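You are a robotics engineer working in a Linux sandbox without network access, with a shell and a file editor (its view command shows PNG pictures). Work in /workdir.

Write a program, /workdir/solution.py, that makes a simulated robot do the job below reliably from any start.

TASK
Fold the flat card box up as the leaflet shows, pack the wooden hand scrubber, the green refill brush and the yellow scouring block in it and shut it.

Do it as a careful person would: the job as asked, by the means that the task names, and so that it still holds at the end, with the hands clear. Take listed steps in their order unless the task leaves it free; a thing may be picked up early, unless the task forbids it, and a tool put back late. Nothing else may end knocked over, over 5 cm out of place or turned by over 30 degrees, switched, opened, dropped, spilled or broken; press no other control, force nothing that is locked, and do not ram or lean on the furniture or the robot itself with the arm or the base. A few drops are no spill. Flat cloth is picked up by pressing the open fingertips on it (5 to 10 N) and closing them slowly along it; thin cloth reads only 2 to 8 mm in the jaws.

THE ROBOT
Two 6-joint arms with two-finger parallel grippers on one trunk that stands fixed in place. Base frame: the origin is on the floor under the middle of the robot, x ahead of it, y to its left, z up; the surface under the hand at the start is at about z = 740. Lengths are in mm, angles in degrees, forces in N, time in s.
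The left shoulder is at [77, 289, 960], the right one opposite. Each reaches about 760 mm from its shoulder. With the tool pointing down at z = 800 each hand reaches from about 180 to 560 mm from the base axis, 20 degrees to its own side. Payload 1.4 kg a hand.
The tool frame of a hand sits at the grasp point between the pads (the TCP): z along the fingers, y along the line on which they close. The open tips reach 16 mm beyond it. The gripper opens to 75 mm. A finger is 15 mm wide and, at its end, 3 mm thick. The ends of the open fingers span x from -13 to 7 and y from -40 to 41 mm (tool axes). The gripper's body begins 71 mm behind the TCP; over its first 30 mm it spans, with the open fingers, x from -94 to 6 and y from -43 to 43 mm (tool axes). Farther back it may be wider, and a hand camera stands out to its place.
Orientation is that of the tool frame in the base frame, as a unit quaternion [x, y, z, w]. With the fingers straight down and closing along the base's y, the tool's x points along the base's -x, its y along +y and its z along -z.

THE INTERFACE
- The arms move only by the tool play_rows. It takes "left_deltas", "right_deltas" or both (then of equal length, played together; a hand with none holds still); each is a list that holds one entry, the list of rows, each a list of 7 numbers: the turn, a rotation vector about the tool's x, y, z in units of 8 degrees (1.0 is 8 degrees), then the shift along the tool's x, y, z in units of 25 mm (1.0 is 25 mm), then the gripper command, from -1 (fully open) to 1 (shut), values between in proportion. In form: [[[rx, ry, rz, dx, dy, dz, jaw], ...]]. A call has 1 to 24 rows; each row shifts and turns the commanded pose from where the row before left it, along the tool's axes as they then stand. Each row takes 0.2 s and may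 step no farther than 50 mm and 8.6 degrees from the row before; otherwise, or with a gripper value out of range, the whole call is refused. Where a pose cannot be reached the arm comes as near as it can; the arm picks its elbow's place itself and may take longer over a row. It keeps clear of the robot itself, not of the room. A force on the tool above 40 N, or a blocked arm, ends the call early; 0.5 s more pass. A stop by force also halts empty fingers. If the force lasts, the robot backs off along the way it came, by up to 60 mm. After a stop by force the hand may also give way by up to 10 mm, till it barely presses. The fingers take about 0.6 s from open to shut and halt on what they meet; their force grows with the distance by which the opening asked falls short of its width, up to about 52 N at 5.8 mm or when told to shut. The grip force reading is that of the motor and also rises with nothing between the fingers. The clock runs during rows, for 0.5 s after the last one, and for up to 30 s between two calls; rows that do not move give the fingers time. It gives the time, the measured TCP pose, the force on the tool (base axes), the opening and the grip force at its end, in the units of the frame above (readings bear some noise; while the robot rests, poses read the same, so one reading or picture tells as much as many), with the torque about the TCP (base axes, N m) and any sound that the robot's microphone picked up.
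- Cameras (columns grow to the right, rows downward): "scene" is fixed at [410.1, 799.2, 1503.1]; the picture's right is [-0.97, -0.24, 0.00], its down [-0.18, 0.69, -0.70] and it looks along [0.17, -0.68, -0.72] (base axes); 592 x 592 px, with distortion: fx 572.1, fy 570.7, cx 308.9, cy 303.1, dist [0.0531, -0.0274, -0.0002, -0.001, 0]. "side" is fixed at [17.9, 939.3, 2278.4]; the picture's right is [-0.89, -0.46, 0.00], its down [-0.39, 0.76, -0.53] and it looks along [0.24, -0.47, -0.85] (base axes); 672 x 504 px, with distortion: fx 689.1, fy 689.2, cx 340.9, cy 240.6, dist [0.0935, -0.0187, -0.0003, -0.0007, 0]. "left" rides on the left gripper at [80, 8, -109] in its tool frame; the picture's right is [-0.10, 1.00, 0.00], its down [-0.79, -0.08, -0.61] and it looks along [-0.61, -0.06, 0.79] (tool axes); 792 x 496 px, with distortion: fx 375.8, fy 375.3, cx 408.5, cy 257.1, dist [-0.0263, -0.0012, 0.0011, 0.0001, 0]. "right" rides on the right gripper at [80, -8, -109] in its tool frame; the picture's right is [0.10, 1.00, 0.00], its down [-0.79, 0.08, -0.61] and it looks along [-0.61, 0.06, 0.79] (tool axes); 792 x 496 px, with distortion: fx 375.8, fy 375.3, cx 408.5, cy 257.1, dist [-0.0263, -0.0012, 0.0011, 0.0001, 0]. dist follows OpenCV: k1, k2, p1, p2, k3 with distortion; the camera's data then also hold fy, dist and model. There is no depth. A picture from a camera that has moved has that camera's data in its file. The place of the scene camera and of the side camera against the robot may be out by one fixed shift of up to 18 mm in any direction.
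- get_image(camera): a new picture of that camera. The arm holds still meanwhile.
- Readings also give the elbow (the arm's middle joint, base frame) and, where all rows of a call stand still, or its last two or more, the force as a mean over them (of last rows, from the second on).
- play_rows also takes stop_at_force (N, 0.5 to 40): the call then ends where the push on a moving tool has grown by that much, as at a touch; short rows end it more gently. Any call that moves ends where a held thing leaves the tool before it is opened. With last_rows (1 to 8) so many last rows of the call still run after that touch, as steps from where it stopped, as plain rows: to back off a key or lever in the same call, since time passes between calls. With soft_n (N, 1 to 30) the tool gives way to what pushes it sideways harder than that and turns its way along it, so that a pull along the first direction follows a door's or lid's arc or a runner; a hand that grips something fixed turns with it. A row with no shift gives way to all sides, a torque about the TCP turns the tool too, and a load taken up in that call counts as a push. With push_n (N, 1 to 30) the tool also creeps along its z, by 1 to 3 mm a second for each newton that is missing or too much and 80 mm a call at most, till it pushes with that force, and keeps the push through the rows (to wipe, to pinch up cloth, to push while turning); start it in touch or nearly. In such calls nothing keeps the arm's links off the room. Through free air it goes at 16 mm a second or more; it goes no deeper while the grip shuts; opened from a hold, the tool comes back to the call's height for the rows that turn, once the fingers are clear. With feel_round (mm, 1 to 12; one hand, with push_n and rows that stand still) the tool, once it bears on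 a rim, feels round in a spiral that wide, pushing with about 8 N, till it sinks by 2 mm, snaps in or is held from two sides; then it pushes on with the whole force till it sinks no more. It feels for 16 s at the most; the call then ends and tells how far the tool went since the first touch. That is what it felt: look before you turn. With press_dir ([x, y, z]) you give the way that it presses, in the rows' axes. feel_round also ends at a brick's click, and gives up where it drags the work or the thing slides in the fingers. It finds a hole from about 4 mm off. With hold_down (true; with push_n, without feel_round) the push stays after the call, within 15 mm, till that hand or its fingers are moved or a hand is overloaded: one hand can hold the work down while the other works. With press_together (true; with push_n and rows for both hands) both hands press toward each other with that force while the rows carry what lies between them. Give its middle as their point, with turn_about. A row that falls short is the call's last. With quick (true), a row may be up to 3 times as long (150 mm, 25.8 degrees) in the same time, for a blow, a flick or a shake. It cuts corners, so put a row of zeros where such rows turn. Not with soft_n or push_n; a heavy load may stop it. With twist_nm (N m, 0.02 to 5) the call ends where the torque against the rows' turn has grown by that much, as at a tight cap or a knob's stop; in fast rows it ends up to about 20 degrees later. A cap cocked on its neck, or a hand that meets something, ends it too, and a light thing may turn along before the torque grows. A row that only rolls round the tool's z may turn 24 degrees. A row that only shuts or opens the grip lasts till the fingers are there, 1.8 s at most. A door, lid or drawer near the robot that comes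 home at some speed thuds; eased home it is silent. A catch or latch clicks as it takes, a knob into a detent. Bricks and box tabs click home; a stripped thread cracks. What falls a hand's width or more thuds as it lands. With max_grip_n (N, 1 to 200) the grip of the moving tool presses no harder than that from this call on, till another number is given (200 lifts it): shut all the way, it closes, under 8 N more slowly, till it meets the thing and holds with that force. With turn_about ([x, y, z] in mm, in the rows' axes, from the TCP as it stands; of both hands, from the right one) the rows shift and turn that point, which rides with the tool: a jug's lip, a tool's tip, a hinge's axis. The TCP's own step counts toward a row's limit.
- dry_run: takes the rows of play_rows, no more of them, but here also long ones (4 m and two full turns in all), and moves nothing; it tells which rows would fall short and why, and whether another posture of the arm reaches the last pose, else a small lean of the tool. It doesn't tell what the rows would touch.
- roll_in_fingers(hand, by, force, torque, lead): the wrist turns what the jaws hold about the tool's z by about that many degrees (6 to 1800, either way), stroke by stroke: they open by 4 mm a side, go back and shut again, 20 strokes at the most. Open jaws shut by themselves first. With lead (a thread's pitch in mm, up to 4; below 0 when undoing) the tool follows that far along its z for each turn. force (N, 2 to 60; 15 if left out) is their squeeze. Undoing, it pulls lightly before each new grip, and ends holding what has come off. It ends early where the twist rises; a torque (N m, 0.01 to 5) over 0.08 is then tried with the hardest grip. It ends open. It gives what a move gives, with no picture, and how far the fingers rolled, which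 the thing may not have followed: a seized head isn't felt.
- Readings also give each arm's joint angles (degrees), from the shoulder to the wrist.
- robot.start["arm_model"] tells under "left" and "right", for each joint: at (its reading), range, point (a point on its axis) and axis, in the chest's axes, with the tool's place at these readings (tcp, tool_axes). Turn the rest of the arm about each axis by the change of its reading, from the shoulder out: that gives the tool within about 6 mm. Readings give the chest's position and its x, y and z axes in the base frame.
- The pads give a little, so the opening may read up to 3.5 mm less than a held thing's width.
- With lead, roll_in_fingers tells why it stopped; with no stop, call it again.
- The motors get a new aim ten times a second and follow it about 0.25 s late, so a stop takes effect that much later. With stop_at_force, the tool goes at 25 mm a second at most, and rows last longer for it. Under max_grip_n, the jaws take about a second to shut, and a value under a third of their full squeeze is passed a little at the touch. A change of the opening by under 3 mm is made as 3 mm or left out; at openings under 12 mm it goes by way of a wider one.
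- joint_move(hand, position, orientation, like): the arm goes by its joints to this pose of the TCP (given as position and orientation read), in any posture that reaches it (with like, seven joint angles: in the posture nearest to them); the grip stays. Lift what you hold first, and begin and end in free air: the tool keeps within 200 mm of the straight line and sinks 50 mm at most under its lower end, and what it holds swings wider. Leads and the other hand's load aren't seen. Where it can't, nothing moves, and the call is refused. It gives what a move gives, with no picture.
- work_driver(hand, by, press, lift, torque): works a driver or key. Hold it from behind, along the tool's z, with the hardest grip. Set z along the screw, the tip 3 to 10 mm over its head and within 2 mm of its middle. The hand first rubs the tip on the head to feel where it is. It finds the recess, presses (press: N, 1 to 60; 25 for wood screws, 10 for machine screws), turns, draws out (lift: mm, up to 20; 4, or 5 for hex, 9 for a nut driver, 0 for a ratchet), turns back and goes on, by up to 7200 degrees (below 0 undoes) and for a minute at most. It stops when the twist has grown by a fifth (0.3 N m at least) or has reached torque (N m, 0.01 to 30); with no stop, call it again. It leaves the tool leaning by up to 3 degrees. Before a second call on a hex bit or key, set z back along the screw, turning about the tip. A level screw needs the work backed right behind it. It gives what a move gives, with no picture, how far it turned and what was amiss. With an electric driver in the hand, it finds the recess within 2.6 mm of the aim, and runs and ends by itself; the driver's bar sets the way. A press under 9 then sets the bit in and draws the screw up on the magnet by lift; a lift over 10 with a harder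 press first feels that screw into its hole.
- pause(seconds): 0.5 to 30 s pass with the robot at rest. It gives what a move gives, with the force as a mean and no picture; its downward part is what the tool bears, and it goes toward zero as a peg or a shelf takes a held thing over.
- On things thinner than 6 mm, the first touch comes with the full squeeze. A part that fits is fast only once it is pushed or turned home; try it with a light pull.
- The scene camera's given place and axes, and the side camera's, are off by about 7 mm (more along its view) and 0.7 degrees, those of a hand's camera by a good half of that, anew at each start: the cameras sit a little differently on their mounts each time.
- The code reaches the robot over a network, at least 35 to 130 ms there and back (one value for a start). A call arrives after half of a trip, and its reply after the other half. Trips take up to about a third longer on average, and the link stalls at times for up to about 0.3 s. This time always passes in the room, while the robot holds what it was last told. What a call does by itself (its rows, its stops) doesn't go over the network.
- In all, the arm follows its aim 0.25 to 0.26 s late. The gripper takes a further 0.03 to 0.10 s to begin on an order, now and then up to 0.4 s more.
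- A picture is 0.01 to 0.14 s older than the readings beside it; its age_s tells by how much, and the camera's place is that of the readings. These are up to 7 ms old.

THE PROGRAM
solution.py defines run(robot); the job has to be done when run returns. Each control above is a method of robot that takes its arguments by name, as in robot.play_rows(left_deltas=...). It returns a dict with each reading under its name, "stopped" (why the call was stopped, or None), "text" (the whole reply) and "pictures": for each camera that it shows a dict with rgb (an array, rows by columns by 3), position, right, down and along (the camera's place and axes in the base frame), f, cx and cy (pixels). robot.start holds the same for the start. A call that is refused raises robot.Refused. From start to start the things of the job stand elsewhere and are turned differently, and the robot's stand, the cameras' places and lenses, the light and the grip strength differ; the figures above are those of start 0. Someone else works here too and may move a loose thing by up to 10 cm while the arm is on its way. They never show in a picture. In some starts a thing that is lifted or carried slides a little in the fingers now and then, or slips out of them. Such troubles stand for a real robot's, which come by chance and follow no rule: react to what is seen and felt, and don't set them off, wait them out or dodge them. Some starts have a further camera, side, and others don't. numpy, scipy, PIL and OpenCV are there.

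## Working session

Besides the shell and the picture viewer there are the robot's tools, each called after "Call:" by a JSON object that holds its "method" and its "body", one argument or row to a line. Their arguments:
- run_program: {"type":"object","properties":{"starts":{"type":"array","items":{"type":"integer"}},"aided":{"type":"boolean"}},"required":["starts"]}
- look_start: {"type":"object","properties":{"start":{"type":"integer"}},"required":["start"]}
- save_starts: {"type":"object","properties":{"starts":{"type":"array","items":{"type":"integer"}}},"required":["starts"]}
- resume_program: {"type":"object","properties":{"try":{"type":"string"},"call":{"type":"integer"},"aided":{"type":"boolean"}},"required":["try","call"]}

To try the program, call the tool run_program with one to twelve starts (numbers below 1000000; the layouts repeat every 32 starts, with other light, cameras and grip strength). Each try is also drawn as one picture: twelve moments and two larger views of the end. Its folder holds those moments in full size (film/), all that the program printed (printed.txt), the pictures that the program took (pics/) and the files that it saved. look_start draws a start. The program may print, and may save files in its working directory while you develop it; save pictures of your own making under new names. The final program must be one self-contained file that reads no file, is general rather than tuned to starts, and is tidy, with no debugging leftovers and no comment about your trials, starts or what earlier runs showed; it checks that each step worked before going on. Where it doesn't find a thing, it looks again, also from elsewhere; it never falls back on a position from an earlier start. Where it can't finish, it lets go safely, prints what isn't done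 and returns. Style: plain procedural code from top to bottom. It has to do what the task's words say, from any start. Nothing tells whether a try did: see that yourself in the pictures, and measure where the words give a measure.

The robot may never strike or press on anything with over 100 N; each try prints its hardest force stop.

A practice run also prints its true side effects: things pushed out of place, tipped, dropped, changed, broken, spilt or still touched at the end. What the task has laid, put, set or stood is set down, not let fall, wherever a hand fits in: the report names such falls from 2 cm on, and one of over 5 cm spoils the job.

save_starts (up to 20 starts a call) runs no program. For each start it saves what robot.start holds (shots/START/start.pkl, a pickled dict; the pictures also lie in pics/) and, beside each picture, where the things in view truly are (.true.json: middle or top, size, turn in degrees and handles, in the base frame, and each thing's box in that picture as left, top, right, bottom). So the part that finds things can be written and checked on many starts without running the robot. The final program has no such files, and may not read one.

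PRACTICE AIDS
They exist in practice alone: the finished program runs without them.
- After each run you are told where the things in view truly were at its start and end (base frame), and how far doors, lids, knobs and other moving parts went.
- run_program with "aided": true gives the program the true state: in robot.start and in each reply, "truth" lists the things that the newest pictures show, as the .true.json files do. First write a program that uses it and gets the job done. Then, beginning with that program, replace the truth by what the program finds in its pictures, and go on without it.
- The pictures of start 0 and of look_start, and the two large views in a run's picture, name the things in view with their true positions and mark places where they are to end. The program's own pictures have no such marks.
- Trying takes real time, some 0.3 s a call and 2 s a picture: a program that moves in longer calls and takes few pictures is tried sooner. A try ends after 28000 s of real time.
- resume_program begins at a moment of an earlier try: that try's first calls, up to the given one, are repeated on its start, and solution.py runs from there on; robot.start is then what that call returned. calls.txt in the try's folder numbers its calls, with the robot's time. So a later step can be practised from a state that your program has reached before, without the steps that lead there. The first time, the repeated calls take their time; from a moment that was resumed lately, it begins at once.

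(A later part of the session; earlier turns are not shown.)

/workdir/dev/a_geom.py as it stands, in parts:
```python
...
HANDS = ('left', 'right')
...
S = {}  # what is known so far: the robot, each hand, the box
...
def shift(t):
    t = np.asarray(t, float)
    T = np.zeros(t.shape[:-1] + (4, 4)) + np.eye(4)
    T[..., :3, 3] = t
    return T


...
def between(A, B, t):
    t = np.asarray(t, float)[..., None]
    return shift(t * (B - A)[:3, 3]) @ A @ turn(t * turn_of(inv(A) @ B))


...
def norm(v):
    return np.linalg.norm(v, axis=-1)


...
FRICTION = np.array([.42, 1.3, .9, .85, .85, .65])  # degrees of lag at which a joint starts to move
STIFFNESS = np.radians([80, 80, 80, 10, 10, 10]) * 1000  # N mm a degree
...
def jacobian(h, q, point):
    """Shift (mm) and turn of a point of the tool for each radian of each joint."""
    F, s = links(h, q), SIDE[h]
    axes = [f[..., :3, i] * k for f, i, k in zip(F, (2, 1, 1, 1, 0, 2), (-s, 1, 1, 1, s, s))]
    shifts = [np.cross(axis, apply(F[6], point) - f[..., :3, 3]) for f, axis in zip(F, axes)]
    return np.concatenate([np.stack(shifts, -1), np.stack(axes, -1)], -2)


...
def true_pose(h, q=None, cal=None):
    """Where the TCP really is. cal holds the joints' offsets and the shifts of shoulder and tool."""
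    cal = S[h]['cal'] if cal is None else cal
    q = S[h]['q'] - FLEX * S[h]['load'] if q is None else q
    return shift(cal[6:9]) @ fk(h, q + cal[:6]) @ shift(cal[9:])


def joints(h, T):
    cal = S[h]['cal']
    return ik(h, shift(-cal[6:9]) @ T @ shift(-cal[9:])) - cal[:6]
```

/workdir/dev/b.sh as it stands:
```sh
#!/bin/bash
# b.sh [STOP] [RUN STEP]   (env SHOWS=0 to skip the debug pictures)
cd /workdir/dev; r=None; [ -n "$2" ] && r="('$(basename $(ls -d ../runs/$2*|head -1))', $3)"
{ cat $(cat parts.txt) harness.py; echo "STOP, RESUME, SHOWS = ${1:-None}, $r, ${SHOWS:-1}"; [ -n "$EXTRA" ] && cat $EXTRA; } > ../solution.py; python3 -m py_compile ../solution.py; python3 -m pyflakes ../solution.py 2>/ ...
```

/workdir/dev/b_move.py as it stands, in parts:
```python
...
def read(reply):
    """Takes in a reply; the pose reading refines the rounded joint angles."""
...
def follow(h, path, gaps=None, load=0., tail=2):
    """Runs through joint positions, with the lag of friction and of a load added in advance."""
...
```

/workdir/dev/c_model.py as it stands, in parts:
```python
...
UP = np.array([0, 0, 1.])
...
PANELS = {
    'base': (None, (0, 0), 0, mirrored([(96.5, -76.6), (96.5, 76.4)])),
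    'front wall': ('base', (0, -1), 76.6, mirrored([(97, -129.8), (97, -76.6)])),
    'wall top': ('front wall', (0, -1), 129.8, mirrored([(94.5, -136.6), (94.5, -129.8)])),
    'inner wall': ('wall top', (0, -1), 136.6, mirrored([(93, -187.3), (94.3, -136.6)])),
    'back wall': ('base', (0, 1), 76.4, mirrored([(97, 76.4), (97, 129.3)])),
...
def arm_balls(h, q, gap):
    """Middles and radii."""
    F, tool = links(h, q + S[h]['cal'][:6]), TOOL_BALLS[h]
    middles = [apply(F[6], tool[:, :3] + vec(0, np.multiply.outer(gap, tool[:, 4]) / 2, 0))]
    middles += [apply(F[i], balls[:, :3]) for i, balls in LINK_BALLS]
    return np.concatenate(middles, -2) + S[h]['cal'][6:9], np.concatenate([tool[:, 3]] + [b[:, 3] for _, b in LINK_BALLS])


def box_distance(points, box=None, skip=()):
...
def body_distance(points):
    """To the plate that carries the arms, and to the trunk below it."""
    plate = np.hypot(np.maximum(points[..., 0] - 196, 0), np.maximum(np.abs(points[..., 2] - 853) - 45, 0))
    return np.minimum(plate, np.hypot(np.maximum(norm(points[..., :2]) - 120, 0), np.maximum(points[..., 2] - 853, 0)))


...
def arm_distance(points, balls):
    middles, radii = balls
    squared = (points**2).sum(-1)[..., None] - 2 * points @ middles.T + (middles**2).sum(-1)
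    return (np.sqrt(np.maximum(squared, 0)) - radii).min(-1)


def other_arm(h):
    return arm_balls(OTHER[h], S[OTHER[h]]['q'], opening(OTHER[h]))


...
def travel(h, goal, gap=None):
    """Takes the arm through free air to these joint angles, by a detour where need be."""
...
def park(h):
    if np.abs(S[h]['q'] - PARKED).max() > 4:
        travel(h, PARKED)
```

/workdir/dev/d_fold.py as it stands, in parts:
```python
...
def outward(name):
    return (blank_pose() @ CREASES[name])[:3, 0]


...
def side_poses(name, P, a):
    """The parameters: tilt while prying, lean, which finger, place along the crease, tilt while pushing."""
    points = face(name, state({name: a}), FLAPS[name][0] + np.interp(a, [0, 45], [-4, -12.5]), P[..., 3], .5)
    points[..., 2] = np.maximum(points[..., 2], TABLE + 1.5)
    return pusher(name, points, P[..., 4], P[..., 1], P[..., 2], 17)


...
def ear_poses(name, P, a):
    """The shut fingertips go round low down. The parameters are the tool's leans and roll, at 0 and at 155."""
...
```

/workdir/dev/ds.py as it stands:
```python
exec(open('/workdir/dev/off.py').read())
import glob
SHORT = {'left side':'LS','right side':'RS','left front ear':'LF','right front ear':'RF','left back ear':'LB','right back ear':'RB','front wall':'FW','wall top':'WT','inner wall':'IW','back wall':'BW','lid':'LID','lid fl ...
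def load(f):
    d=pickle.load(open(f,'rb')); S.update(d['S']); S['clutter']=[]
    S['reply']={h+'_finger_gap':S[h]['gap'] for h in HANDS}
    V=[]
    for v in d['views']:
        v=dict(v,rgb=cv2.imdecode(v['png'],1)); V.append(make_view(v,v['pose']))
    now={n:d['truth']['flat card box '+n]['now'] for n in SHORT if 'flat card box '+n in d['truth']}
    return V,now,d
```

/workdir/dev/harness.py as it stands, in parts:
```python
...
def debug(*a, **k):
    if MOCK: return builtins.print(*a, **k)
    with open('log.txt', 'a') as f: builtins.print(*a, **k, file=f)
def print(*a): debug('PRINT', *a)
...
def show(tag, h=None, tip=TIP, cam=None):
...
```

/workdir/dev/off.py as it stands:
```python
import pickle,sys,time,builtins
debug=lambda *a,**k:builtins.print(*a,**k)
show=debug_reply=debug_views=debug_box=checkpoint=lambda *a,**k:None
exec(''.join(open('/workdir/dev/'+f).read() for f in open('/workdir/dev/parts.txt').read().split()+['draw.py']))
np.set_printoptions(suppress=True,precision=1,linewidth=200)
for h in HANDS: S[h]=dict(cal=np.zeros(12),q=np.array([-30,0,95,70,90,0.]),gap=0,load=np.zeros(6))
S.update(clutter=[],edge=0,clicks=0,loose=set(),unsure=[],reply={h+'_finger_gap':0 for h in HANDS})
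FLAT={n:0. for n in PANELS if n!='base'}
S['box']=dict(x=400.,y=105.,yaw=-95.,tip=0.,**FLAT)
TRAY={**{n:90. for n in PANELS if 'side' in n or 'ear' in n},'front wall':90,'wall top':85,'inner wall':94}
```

```bash
cd /workdir/dev; cat > t8.py <<'E'
exec(open('/workdir/dev/ds.py').read())
def rep(tag,h,T,gap):
    q=joints(h,T); m,r=arm_balls(h,q,gap); d=body_distance(m)-r; i=d.argmin()
    J=np.swapaxes(jacobian(h,q,np.zeros(3)),-1,-2); fr=norm(np.linalg.pinv(J)[:3]*STIFFNESS*FRICTION)
    print(tag,q.round(),'body %.0f ball %d/%d'%(d[i],i,len(r)),m[i].round(),r[i],'friction %.0f'%norm(fr),'other %.0f'%(arm_distance(m,other_arm(h))-r).min(),'box %.0f'%(box_distance(m)-r).min())
def ear(f,name,h,P):
    load('/workdir/runs/055_start%s.pkl'%f); P=np.array(P); T=ear_poses(name,P,S['box'][name]-20)
    print(f); rep(' off',h,true_pose(h),0); rep(' mid',h,between(true_pose(h),T,.5),0); rep(' in ',h,T,0)
    for a in (60,100,140): rep(' %d'%a,h,ear_poses(name,P,a),0)
ear('12/v019','left front ear','left',[-9.7,27.4,95.5,-26.5,-29.1,-41.1])
ear('12/v031','left front ear','left',[7.8,32.7,84.1,-37.,-17.1,-25.5])
ear('10/v019','left front ear','left',[-13.,44.1,-96.5,-16.7,-1.1,-31.6])
for f,P in (('055_start1/v012',[8.3,.9,.1,-.7,35.4]),('054_start1/v004',[8.4,1.5,.6,-2,33.4])):
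    load('/workdir/runs/%s.pkl'%f); P=np.array(P); name='left side'; out=outward(name); print(f)
    start=shift(4*out)@side_poses(name,P,0)
    rep(' off','left',true_pose('left'),34); rep(' via','left',shift(15*out+25*UP)@start,34); rep(' in','left',start,34); rep(' 90','left',side_poses(name,P,90),34)
E
python3 t8.py; grep -A8 '#12 glance' ../runs/055_start1/log.txt | head -0; grep -c . ../runs/055_start1/calls.txt
```

```text
12/v019
 off [ -6.  -7. 160.  20.  73.  80.] body -9 ball 50/69 [205. 266. 891.] 18.0 friction 14 other 206 box 40
 mid [ -3.   4. 161.   7.  73.  83.] body -2 ball 50/69 [212. 257. 863.] 18.0 friction 14 other 199 box 26
 in  [ -0.  16. 161.  -6.  74.  86.] body 4 ball 53/69 [228. 306. 913.] 31.0 friction 14 other 181 box 4
 60 [ 16.  12. 158.  -4.  90.  93.] body 5 ball 58/69 [219. 117. 875.] 18.0 friction 13 other 157 box -6
 100 [ 29.  16. 147.   7. 108.  92.] body 16 ball 58/69 [230.  79. 844.] 18.0 friction 11 other 109 box 0
 140 [ 34.  24. 135.  16. 124.  86.] body 31 ball 58/69 [245.  74. 809.] 18.0 friction 10 other 66 box 3
12/v031
 off [ -7.   8. 146.  29.  70.  68.] body 23 ball 50/69 [237. 275. 889.] 18.0 friction 11 other 166 box 32
 mid [ -4.  15. 147.  20.  70.  71.] body 25 ball 50/69 [239. 265. 863.] 18.0 friction 11 other 157 box 22
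 in  [ -1.  22. 148.  11.  70.  74.] body 23 ball 58/69 [237. 173. 899.] 18.0 friction 11 other 139 box 4
 60 [  8.  17. 152.   3.  79.  80.] body 13 ball 58/69 [227. 141. 888.] 18.0 friction 12 other 126 box -2
 100 [ 22.  16. 151.  -3.  98.  85.] body 12 ball 58/69 [226. 101. 857.] 18.0 friction 12 other 92 box -6
 140 [ 29.  19. 150. -10. 116.  81.] body 21 ball 58/69 [235.  93. 816.] 18.0 friction 12 other 71 box 3
10/v019
 off [ -17.   11.  146.   29.   46. -113.] body 28 ball 42/69 [241. 283. 907.] 18.0 friction 11 other 201 box 49
 mid [ -11.   15.  149.   16.   46. -105.] body 32 ball 42/69 [246. 263. 886.] 18.0 friction 12 other 179 box 29
 in  [ -6.  21. 151.   3.  47. -97.] body 38 ball 42/69 [252. 242. 865.] 18.0 friction 12 other 157 box 10
 60 [ 22.  20. 147.  -6.  73. -82.] body 50 ball 42/69 [264. 147. 854.] 18.0 friction 11 other 71 box 4
 100 [ 26.  24. 137.   3.  85. -89.] body 73 ball 42/69 [287. 133. 842.] 18.0 friction 10 other 51 box 5
 140 [ 27.  28. 131.  10.  96. -98.] body 89 ball 42/69 [303. 143. 830.] 18.0 friction 10 other 43 box 5
055_start1/v012
 off [ 33.  -4. 167. -17. 102. 108.] body -14 ball 58/69 [199.  76. 901.] 18.0 friction 16 other 156 box 44
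 via [ 31.   8. 165. -28. 101. 107.] body -1 ball 58/69 [213.  75. 881.] 18.0 friction 16 other 147 box 22
 in [ 29.  21. 163. -38. 100. 106.] body 0 ball 53/69 [227. 206. 906.] 31.0 friction 15 other 127 box 10
 90 [ 25.  13. 150. -18.  98. 102.] body 64 ball 53/69 [277. 197. 947.] 31.0 friction 12 other 102 box 35
054_start1/v004
 off [ 32.  -4. 165. -13. 101. 110.] body -6 ball 58/69 [206.  75. 906.] 18.0 friction 15 other 151 box 54
 via [ 32.   7. 164. -23. 101. 109.] body 1 ball 58/69 [215.  70. 884.] 18.0 friction 15 other 142 box 29
 in [ 30.  19. 161. -33. 100. 108.] body 3 ball 53/69 [228. 202. 909.] 31.0 friction 14 other 121 box 2
 90 [ 26.  12. 149. -14.  98. 104.] body 67 ball 58/69 [281.  60. 900.] 18.0 friction 11 other 100 box 39
289
```

```bash
cd /workdir/dev; cat > x1.py <<'E'
def run(robot):
    S.update(robot=robot, clicks=0, clutter=[], edge=0, loose=set(), unsure=[], seated=False, packed={})
    for h in HANDS: S[h] = dict(cal=np.zeros(12), load=np.zeros(6), gap=75)
    read(robot.start)
    for h in HANDS: S[h].update(command=S[h]['q'])
    S['box'] = dict(dict.fromkeys(['tip', *list(PANELS)[1:]], 0.), x=800., y=100., yaw=0.)
    park('right'); h = 'left'
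    for tag, a, b, gap in (('10', [-17,11,146,29,46,-113], [-6.5,19.5,151,5,47,-98], 0), ('12', [-6,-7,160,20,73,80], [0,14,161,-4,74,86], 0), ('1', [33,-4,167,-17,102,108], [31,8,165,-28,101,107], 34)):
        a, b = np.array(a, float), np.array(b, float)
        for n in (14, 8, 5):
            try:
                travel(h, a, gap); debug(tag, n, 'start F', S['reply']['left_wrist_force'])
                if n == 14: show('at' + tag, None, cam='scene')
                follow(h, np.linspace(a, b, n + 1)[1:], tail=0); debug('   moving F', S['reply']['left_wrist_force'], 'lag', S[h]['q'] - b)
                follow(h, np.linspace(b, a, 14)[1:]); debug('   back F', S['reply']['left_wrist_force'])
            except Setback as s: debug('   ', s, S[h]['q'], S['reply']['left_wrist_force'])
E
EXTRA=x1.py ./b.sh
```

```text
(no output)
```

Call:
{"method": "run_program", "body": {
  "starts": [1],
  "aided": true
}}

```text
start 1: the program ran to its end; ended at 94 s after 33 calls; force stops 0; side effects: none; picture: runs/056_start1/film.png
truly, at the start (base frame, mm): flat card box middle [381.0, 70.0, 741.0], turned -10.0 degrees; wooden hand scrubber middle [472.0, -235.0, 754.0], turned 102.0 degrees; flat card box inside top [382.0, 71.0, 743.0], turned -10.0 degrees; green refill brush middle [388.0, -244.0, 754.0], turned -82.0 degrees; yellow scouring block middle [304.0, -259.0, 754.0], turned 95.0 degrees; flat card box left side middle [260.0, 92.0, 741.0], turned to 0.0 degrees (shut 90.0, open 0.0); flat card box left front ear middle [242.0, -9.0, 741.0], turned to -0.0 degrees (shut 90.0, open 0.0); grey order tray middle [388.0, -247.0, 746.0], turned 98.0 degrees; flat card box front wall middle [363.0, -32.0, 741.0], turned to -0.0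 degrees (shut 90.0, open 0.0); flat card box left back ear middle [279.0, 193.0, 741.0], turned to 0.0 degrees (shut 90.0, open 0.0); flat card box wall top middle [358.0, -61.0, 741.0], turned to -0.0 degrees (shut 90.0, open 0.0); flat card box inner wall middle [352.0, -90.0, 741.0], turned to 0.0 degrees (shut 90.0, open 0.0); flat card box back wall middle [400.0, 171.0, 741.0], turned to -0.0 degrees (shut 90.0, open 0.0); flat card box right side middle [503.0, 48.0, 741.0], turned to 0.0 degrees (shut 90.0, open 0.0); flat card box left lid wing middle [308.0, 291.0, 741.0], turned to 0.0 degrees (shut 90.0, open 0.0); flat card box right front ear middle [484.0, -53.0, 741.0], turned to -0.0 degrees (shut 90.0, open 0.0)
truly, at the end (base frame, mm): flat card box middle [394.0, 61.0, 742.0], turned -10.0 degrees; wooden hand scrubber middle [472.0, -235.0, 754.0], turned 102.0 degrees; flat card box inside top [394.0, 63.0, 743.0], turned -10.0 degrees; green refill brush middle [388.0, -244.0, 754.0], turned -82.0 degrees; yellow scouring block middle [304.0, -259.0, 754.0], turned 95.0 degrees; flat card box left back ear middle [291.0, 183.0, 742.0], turned to 0.0 degrees (shut 90.0, open 0.0); flat card box left side middle [273.0, 82.0, 742.0], turned to 0.0 degrees (shut 90.0, open 0.0); flat card box back wall middle [412.0, 163.0, 742.0], turned to -0.0 degrees (shut 90.0, open 0.0); flat card box left lid wing middle [319.0, 282.0, 742.0], turned to -0.0 degrees (shut 90.0, open 0.0); flat card box left front ear middle [255.0, -19.0, 742.0], turned to 0.0 degrees (shut 90.0, open 0.0); flat card box lid middle [429.0, 259.0, 742.0], turned to 0.0 degrees (shut 90.0, open 0.0); flat card box front wall middle [376.0, -41.0, 742.0], turned to 0.0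 degrees (shut 90.0, open 0.0); flat card box wall top middle [371.0, -70.0, 742.0], turned to -0.0 degrees (shut 90.0, open 0.0); flat card box right back ear middle [533.0, 141.0, 742.0], turned to 0.0 degrees (shut 90.0, open 0.0); flat card box right side middle [515.0, 40.0, 742.0], turned to 0.0 degrees (shut 90.0, open 0.0); flat card box lid flap middle [445.0, 351.0, 742.0], turned to 0.0 degrees (shut 90.0, open 0.0)
truly, parts that move: flat card box left side turns from 90 (shut) to 0 (open) degrees: 0 at the start, 0 to 0 on the way, 0 at the end; flat card box left front ear turns from 90 (shut) to 0 (open) degrees: -0 at the start, -0 to -0 on the way, 0 at the end; flat card box front wall turns from 90 (shut) to 0 (open) degrees: -0 at the start, -0 to -0 on the way, 0 at the end; flat card box left back ear turns from 90 (shut) to 0 (open) degrees: 0 at the start, 0 to 0 on the way, 0 at the end; flat card box wall top turns from 90 (shut) to 0 (open) degrees: -0 at the start, -0 to -0 on the way, -0 at the end; flat card box inner wall turns from 90 (shut) to 0 (open) degrees: 0 at the start, 0 to 0 on the way, -0 at the end; flat card box back wall turns from 90 (shut) to 0 (open) degrees: -0 at the start, -0 to -0 on the way, -0 at the end; flat card box right side turns from 90 (shut) to 0 (open) degrees: 0 at the start, 0 to 0 on the way, 0 at the end
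```

```bash
cd /workdir; d=$(ls -d runs/056*); cut -c1-200 $d/log.txt; python3 -c "
import cv2,glob,numpy as np
cv2.imwrite('/tmp/a.png',np.hstack([cv2.imread(f) for f in sorted(glob.glob('$d/s0*.png'))]))"
```

```text
10 14 start F [2.4, 0.6, -1.5]
    at10 err [418.4  29.8  10.2] 
   moving F [-3.4, 5.9, 16.1] lag [-1.  -1.2 -0.3  2.9 -0.5 -0.2]
   back F [0.7, -1.3, -1.8]
10 8 start F [-0.9, -1.3, 0.6]
   moving F [-3.1, 7.1, 16.7] lag [-1.3 -1.  -0.2  3.1 -1.1 -0.7]
   back F [-0.2, -2.3, -2.0]
10 5 start F [-3.0, -1.3, 0.5]
   moving F [-2.8, 7.4, 17.4] lag [-1.1  0.  -0.4  3.3 -1.5 -1.3]
   back F [0.3, -2.9, -1.9]
12 14 start F [2.8, 1.9, -0.5]
    at12 err [405.7  38.8   9.9] 
   moving F [-1.4, 4.8, 10.6] lag [-0.4  0.   0.3  1.3 -0.2 -0.4]
   back F [-0.4, -2.0, -2.3]
12 8 start F [0.9, 1.5, 0.4]
   moving F [-2.3, 8.5, 17.2] lag [-0.8 -0.1  0.4  2.1 -0.2 -1. ]
   back F [-0.6, -2.1, -2.5]
12 5 start F [0.9, 0.9, 1.2]
   moving F [-3.2, 8.4, 17.6] lag [-0.6 -0.3  0.5  2.7 -0.2 -1. ]
   back F [0.5, -1.4, -2.1]
1 14 start F [2.8, -1.0, -1.9]
    at1 err [405.8  38.9  10. ] 
   moving F [-2.5, -0.5, 2.4] lag [-0.4  1.1  0.  -0.1 -0.6 -0.4]
   back F [2.5, -0.3, -2.1]
1 8 start F [-0.8, 1.3, 0.5]
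   moving F [-3.1, -0.2, 0.6] lag [-0.1  0.7 -0.1  0.5 -0.2 -0.1]
   back F [3.7, -0.1, -2.4]
1 5 start F [0.1, 1.1, 2.1]
   moving F [-2.3, -1.3, 2.3] lag [-0.1  1.2  0.3 -0.2 -0.2  0. ]
   back F [3.9, -0.1, -2.2]
```

View /tmp/a.png

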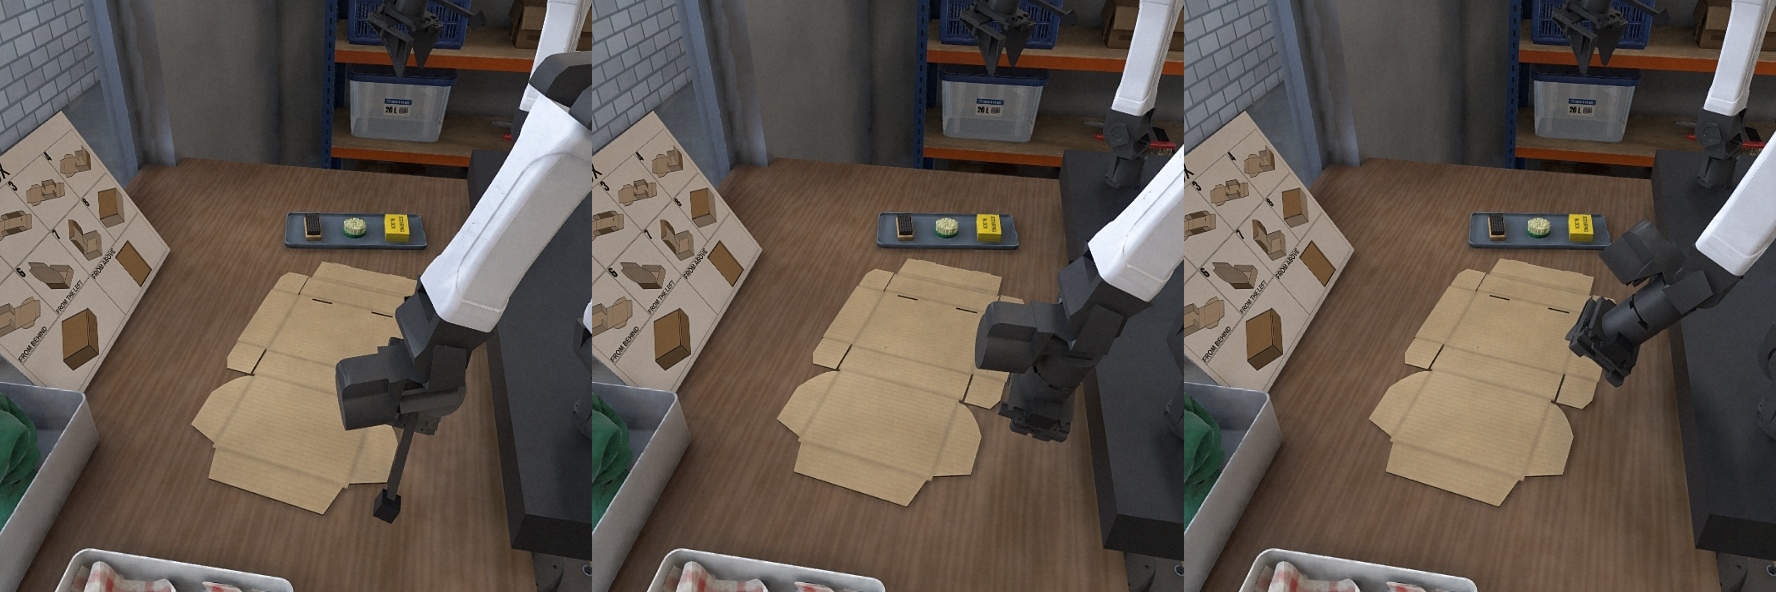

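```bash
cd /workdir; ls dev; wc -l dev/*.py
```

```text
a_geom.py
b.sh
b_move.py
c_model.py
ck.sh
cl.py
d_fold.py
draw.py
ds.py
e_pack.py
f_shut.py
g_see.py
h_start.py
harness.py
i_items.py
j_look.py
k_main.py
maps.py
mk.sh
mock.py
mock2.py
off.py
old
parts.txt
pr.sh
sheet.py
sub.py
t1.py
t2.py
t3.py
t4.py
t5.py
t6.py
t7.py
t8.py
vlib.py
x1.py
   192 dev/a_geom.py
   155 dev/b_move.py
   269 dev/c_model.py
     9 dev/cl.py
   536 dev/d_fold.py
    11 dev/draw.py
    11 dev/ds.py
   131 dev/e_pack.py
    81 dev/f_shut.py
   205 dev/g_see.py
   164 dev/h_start.py
    57 dev/harness.py
    80 dev/i_items.py
    55 dev/j_look.py
   104 dev/k_main.py
    36 dev/maps.py
    30 dev/mock.py
    38 dev/mock2.py
    10 dev/off.py
    14 dev/sheet.py
     8 dev/sub.py
    18 dev/t1.py
    13 dev/t2.py
    12 dev/t3.py
    12 dev/t4.py
     9 dev/t5.py
     6 dev/t6.py
    16 dev/t7.py
    16 dev/t8.py
    28 dev/vlib.py
    16 dev/x1.py
  2342 total
```

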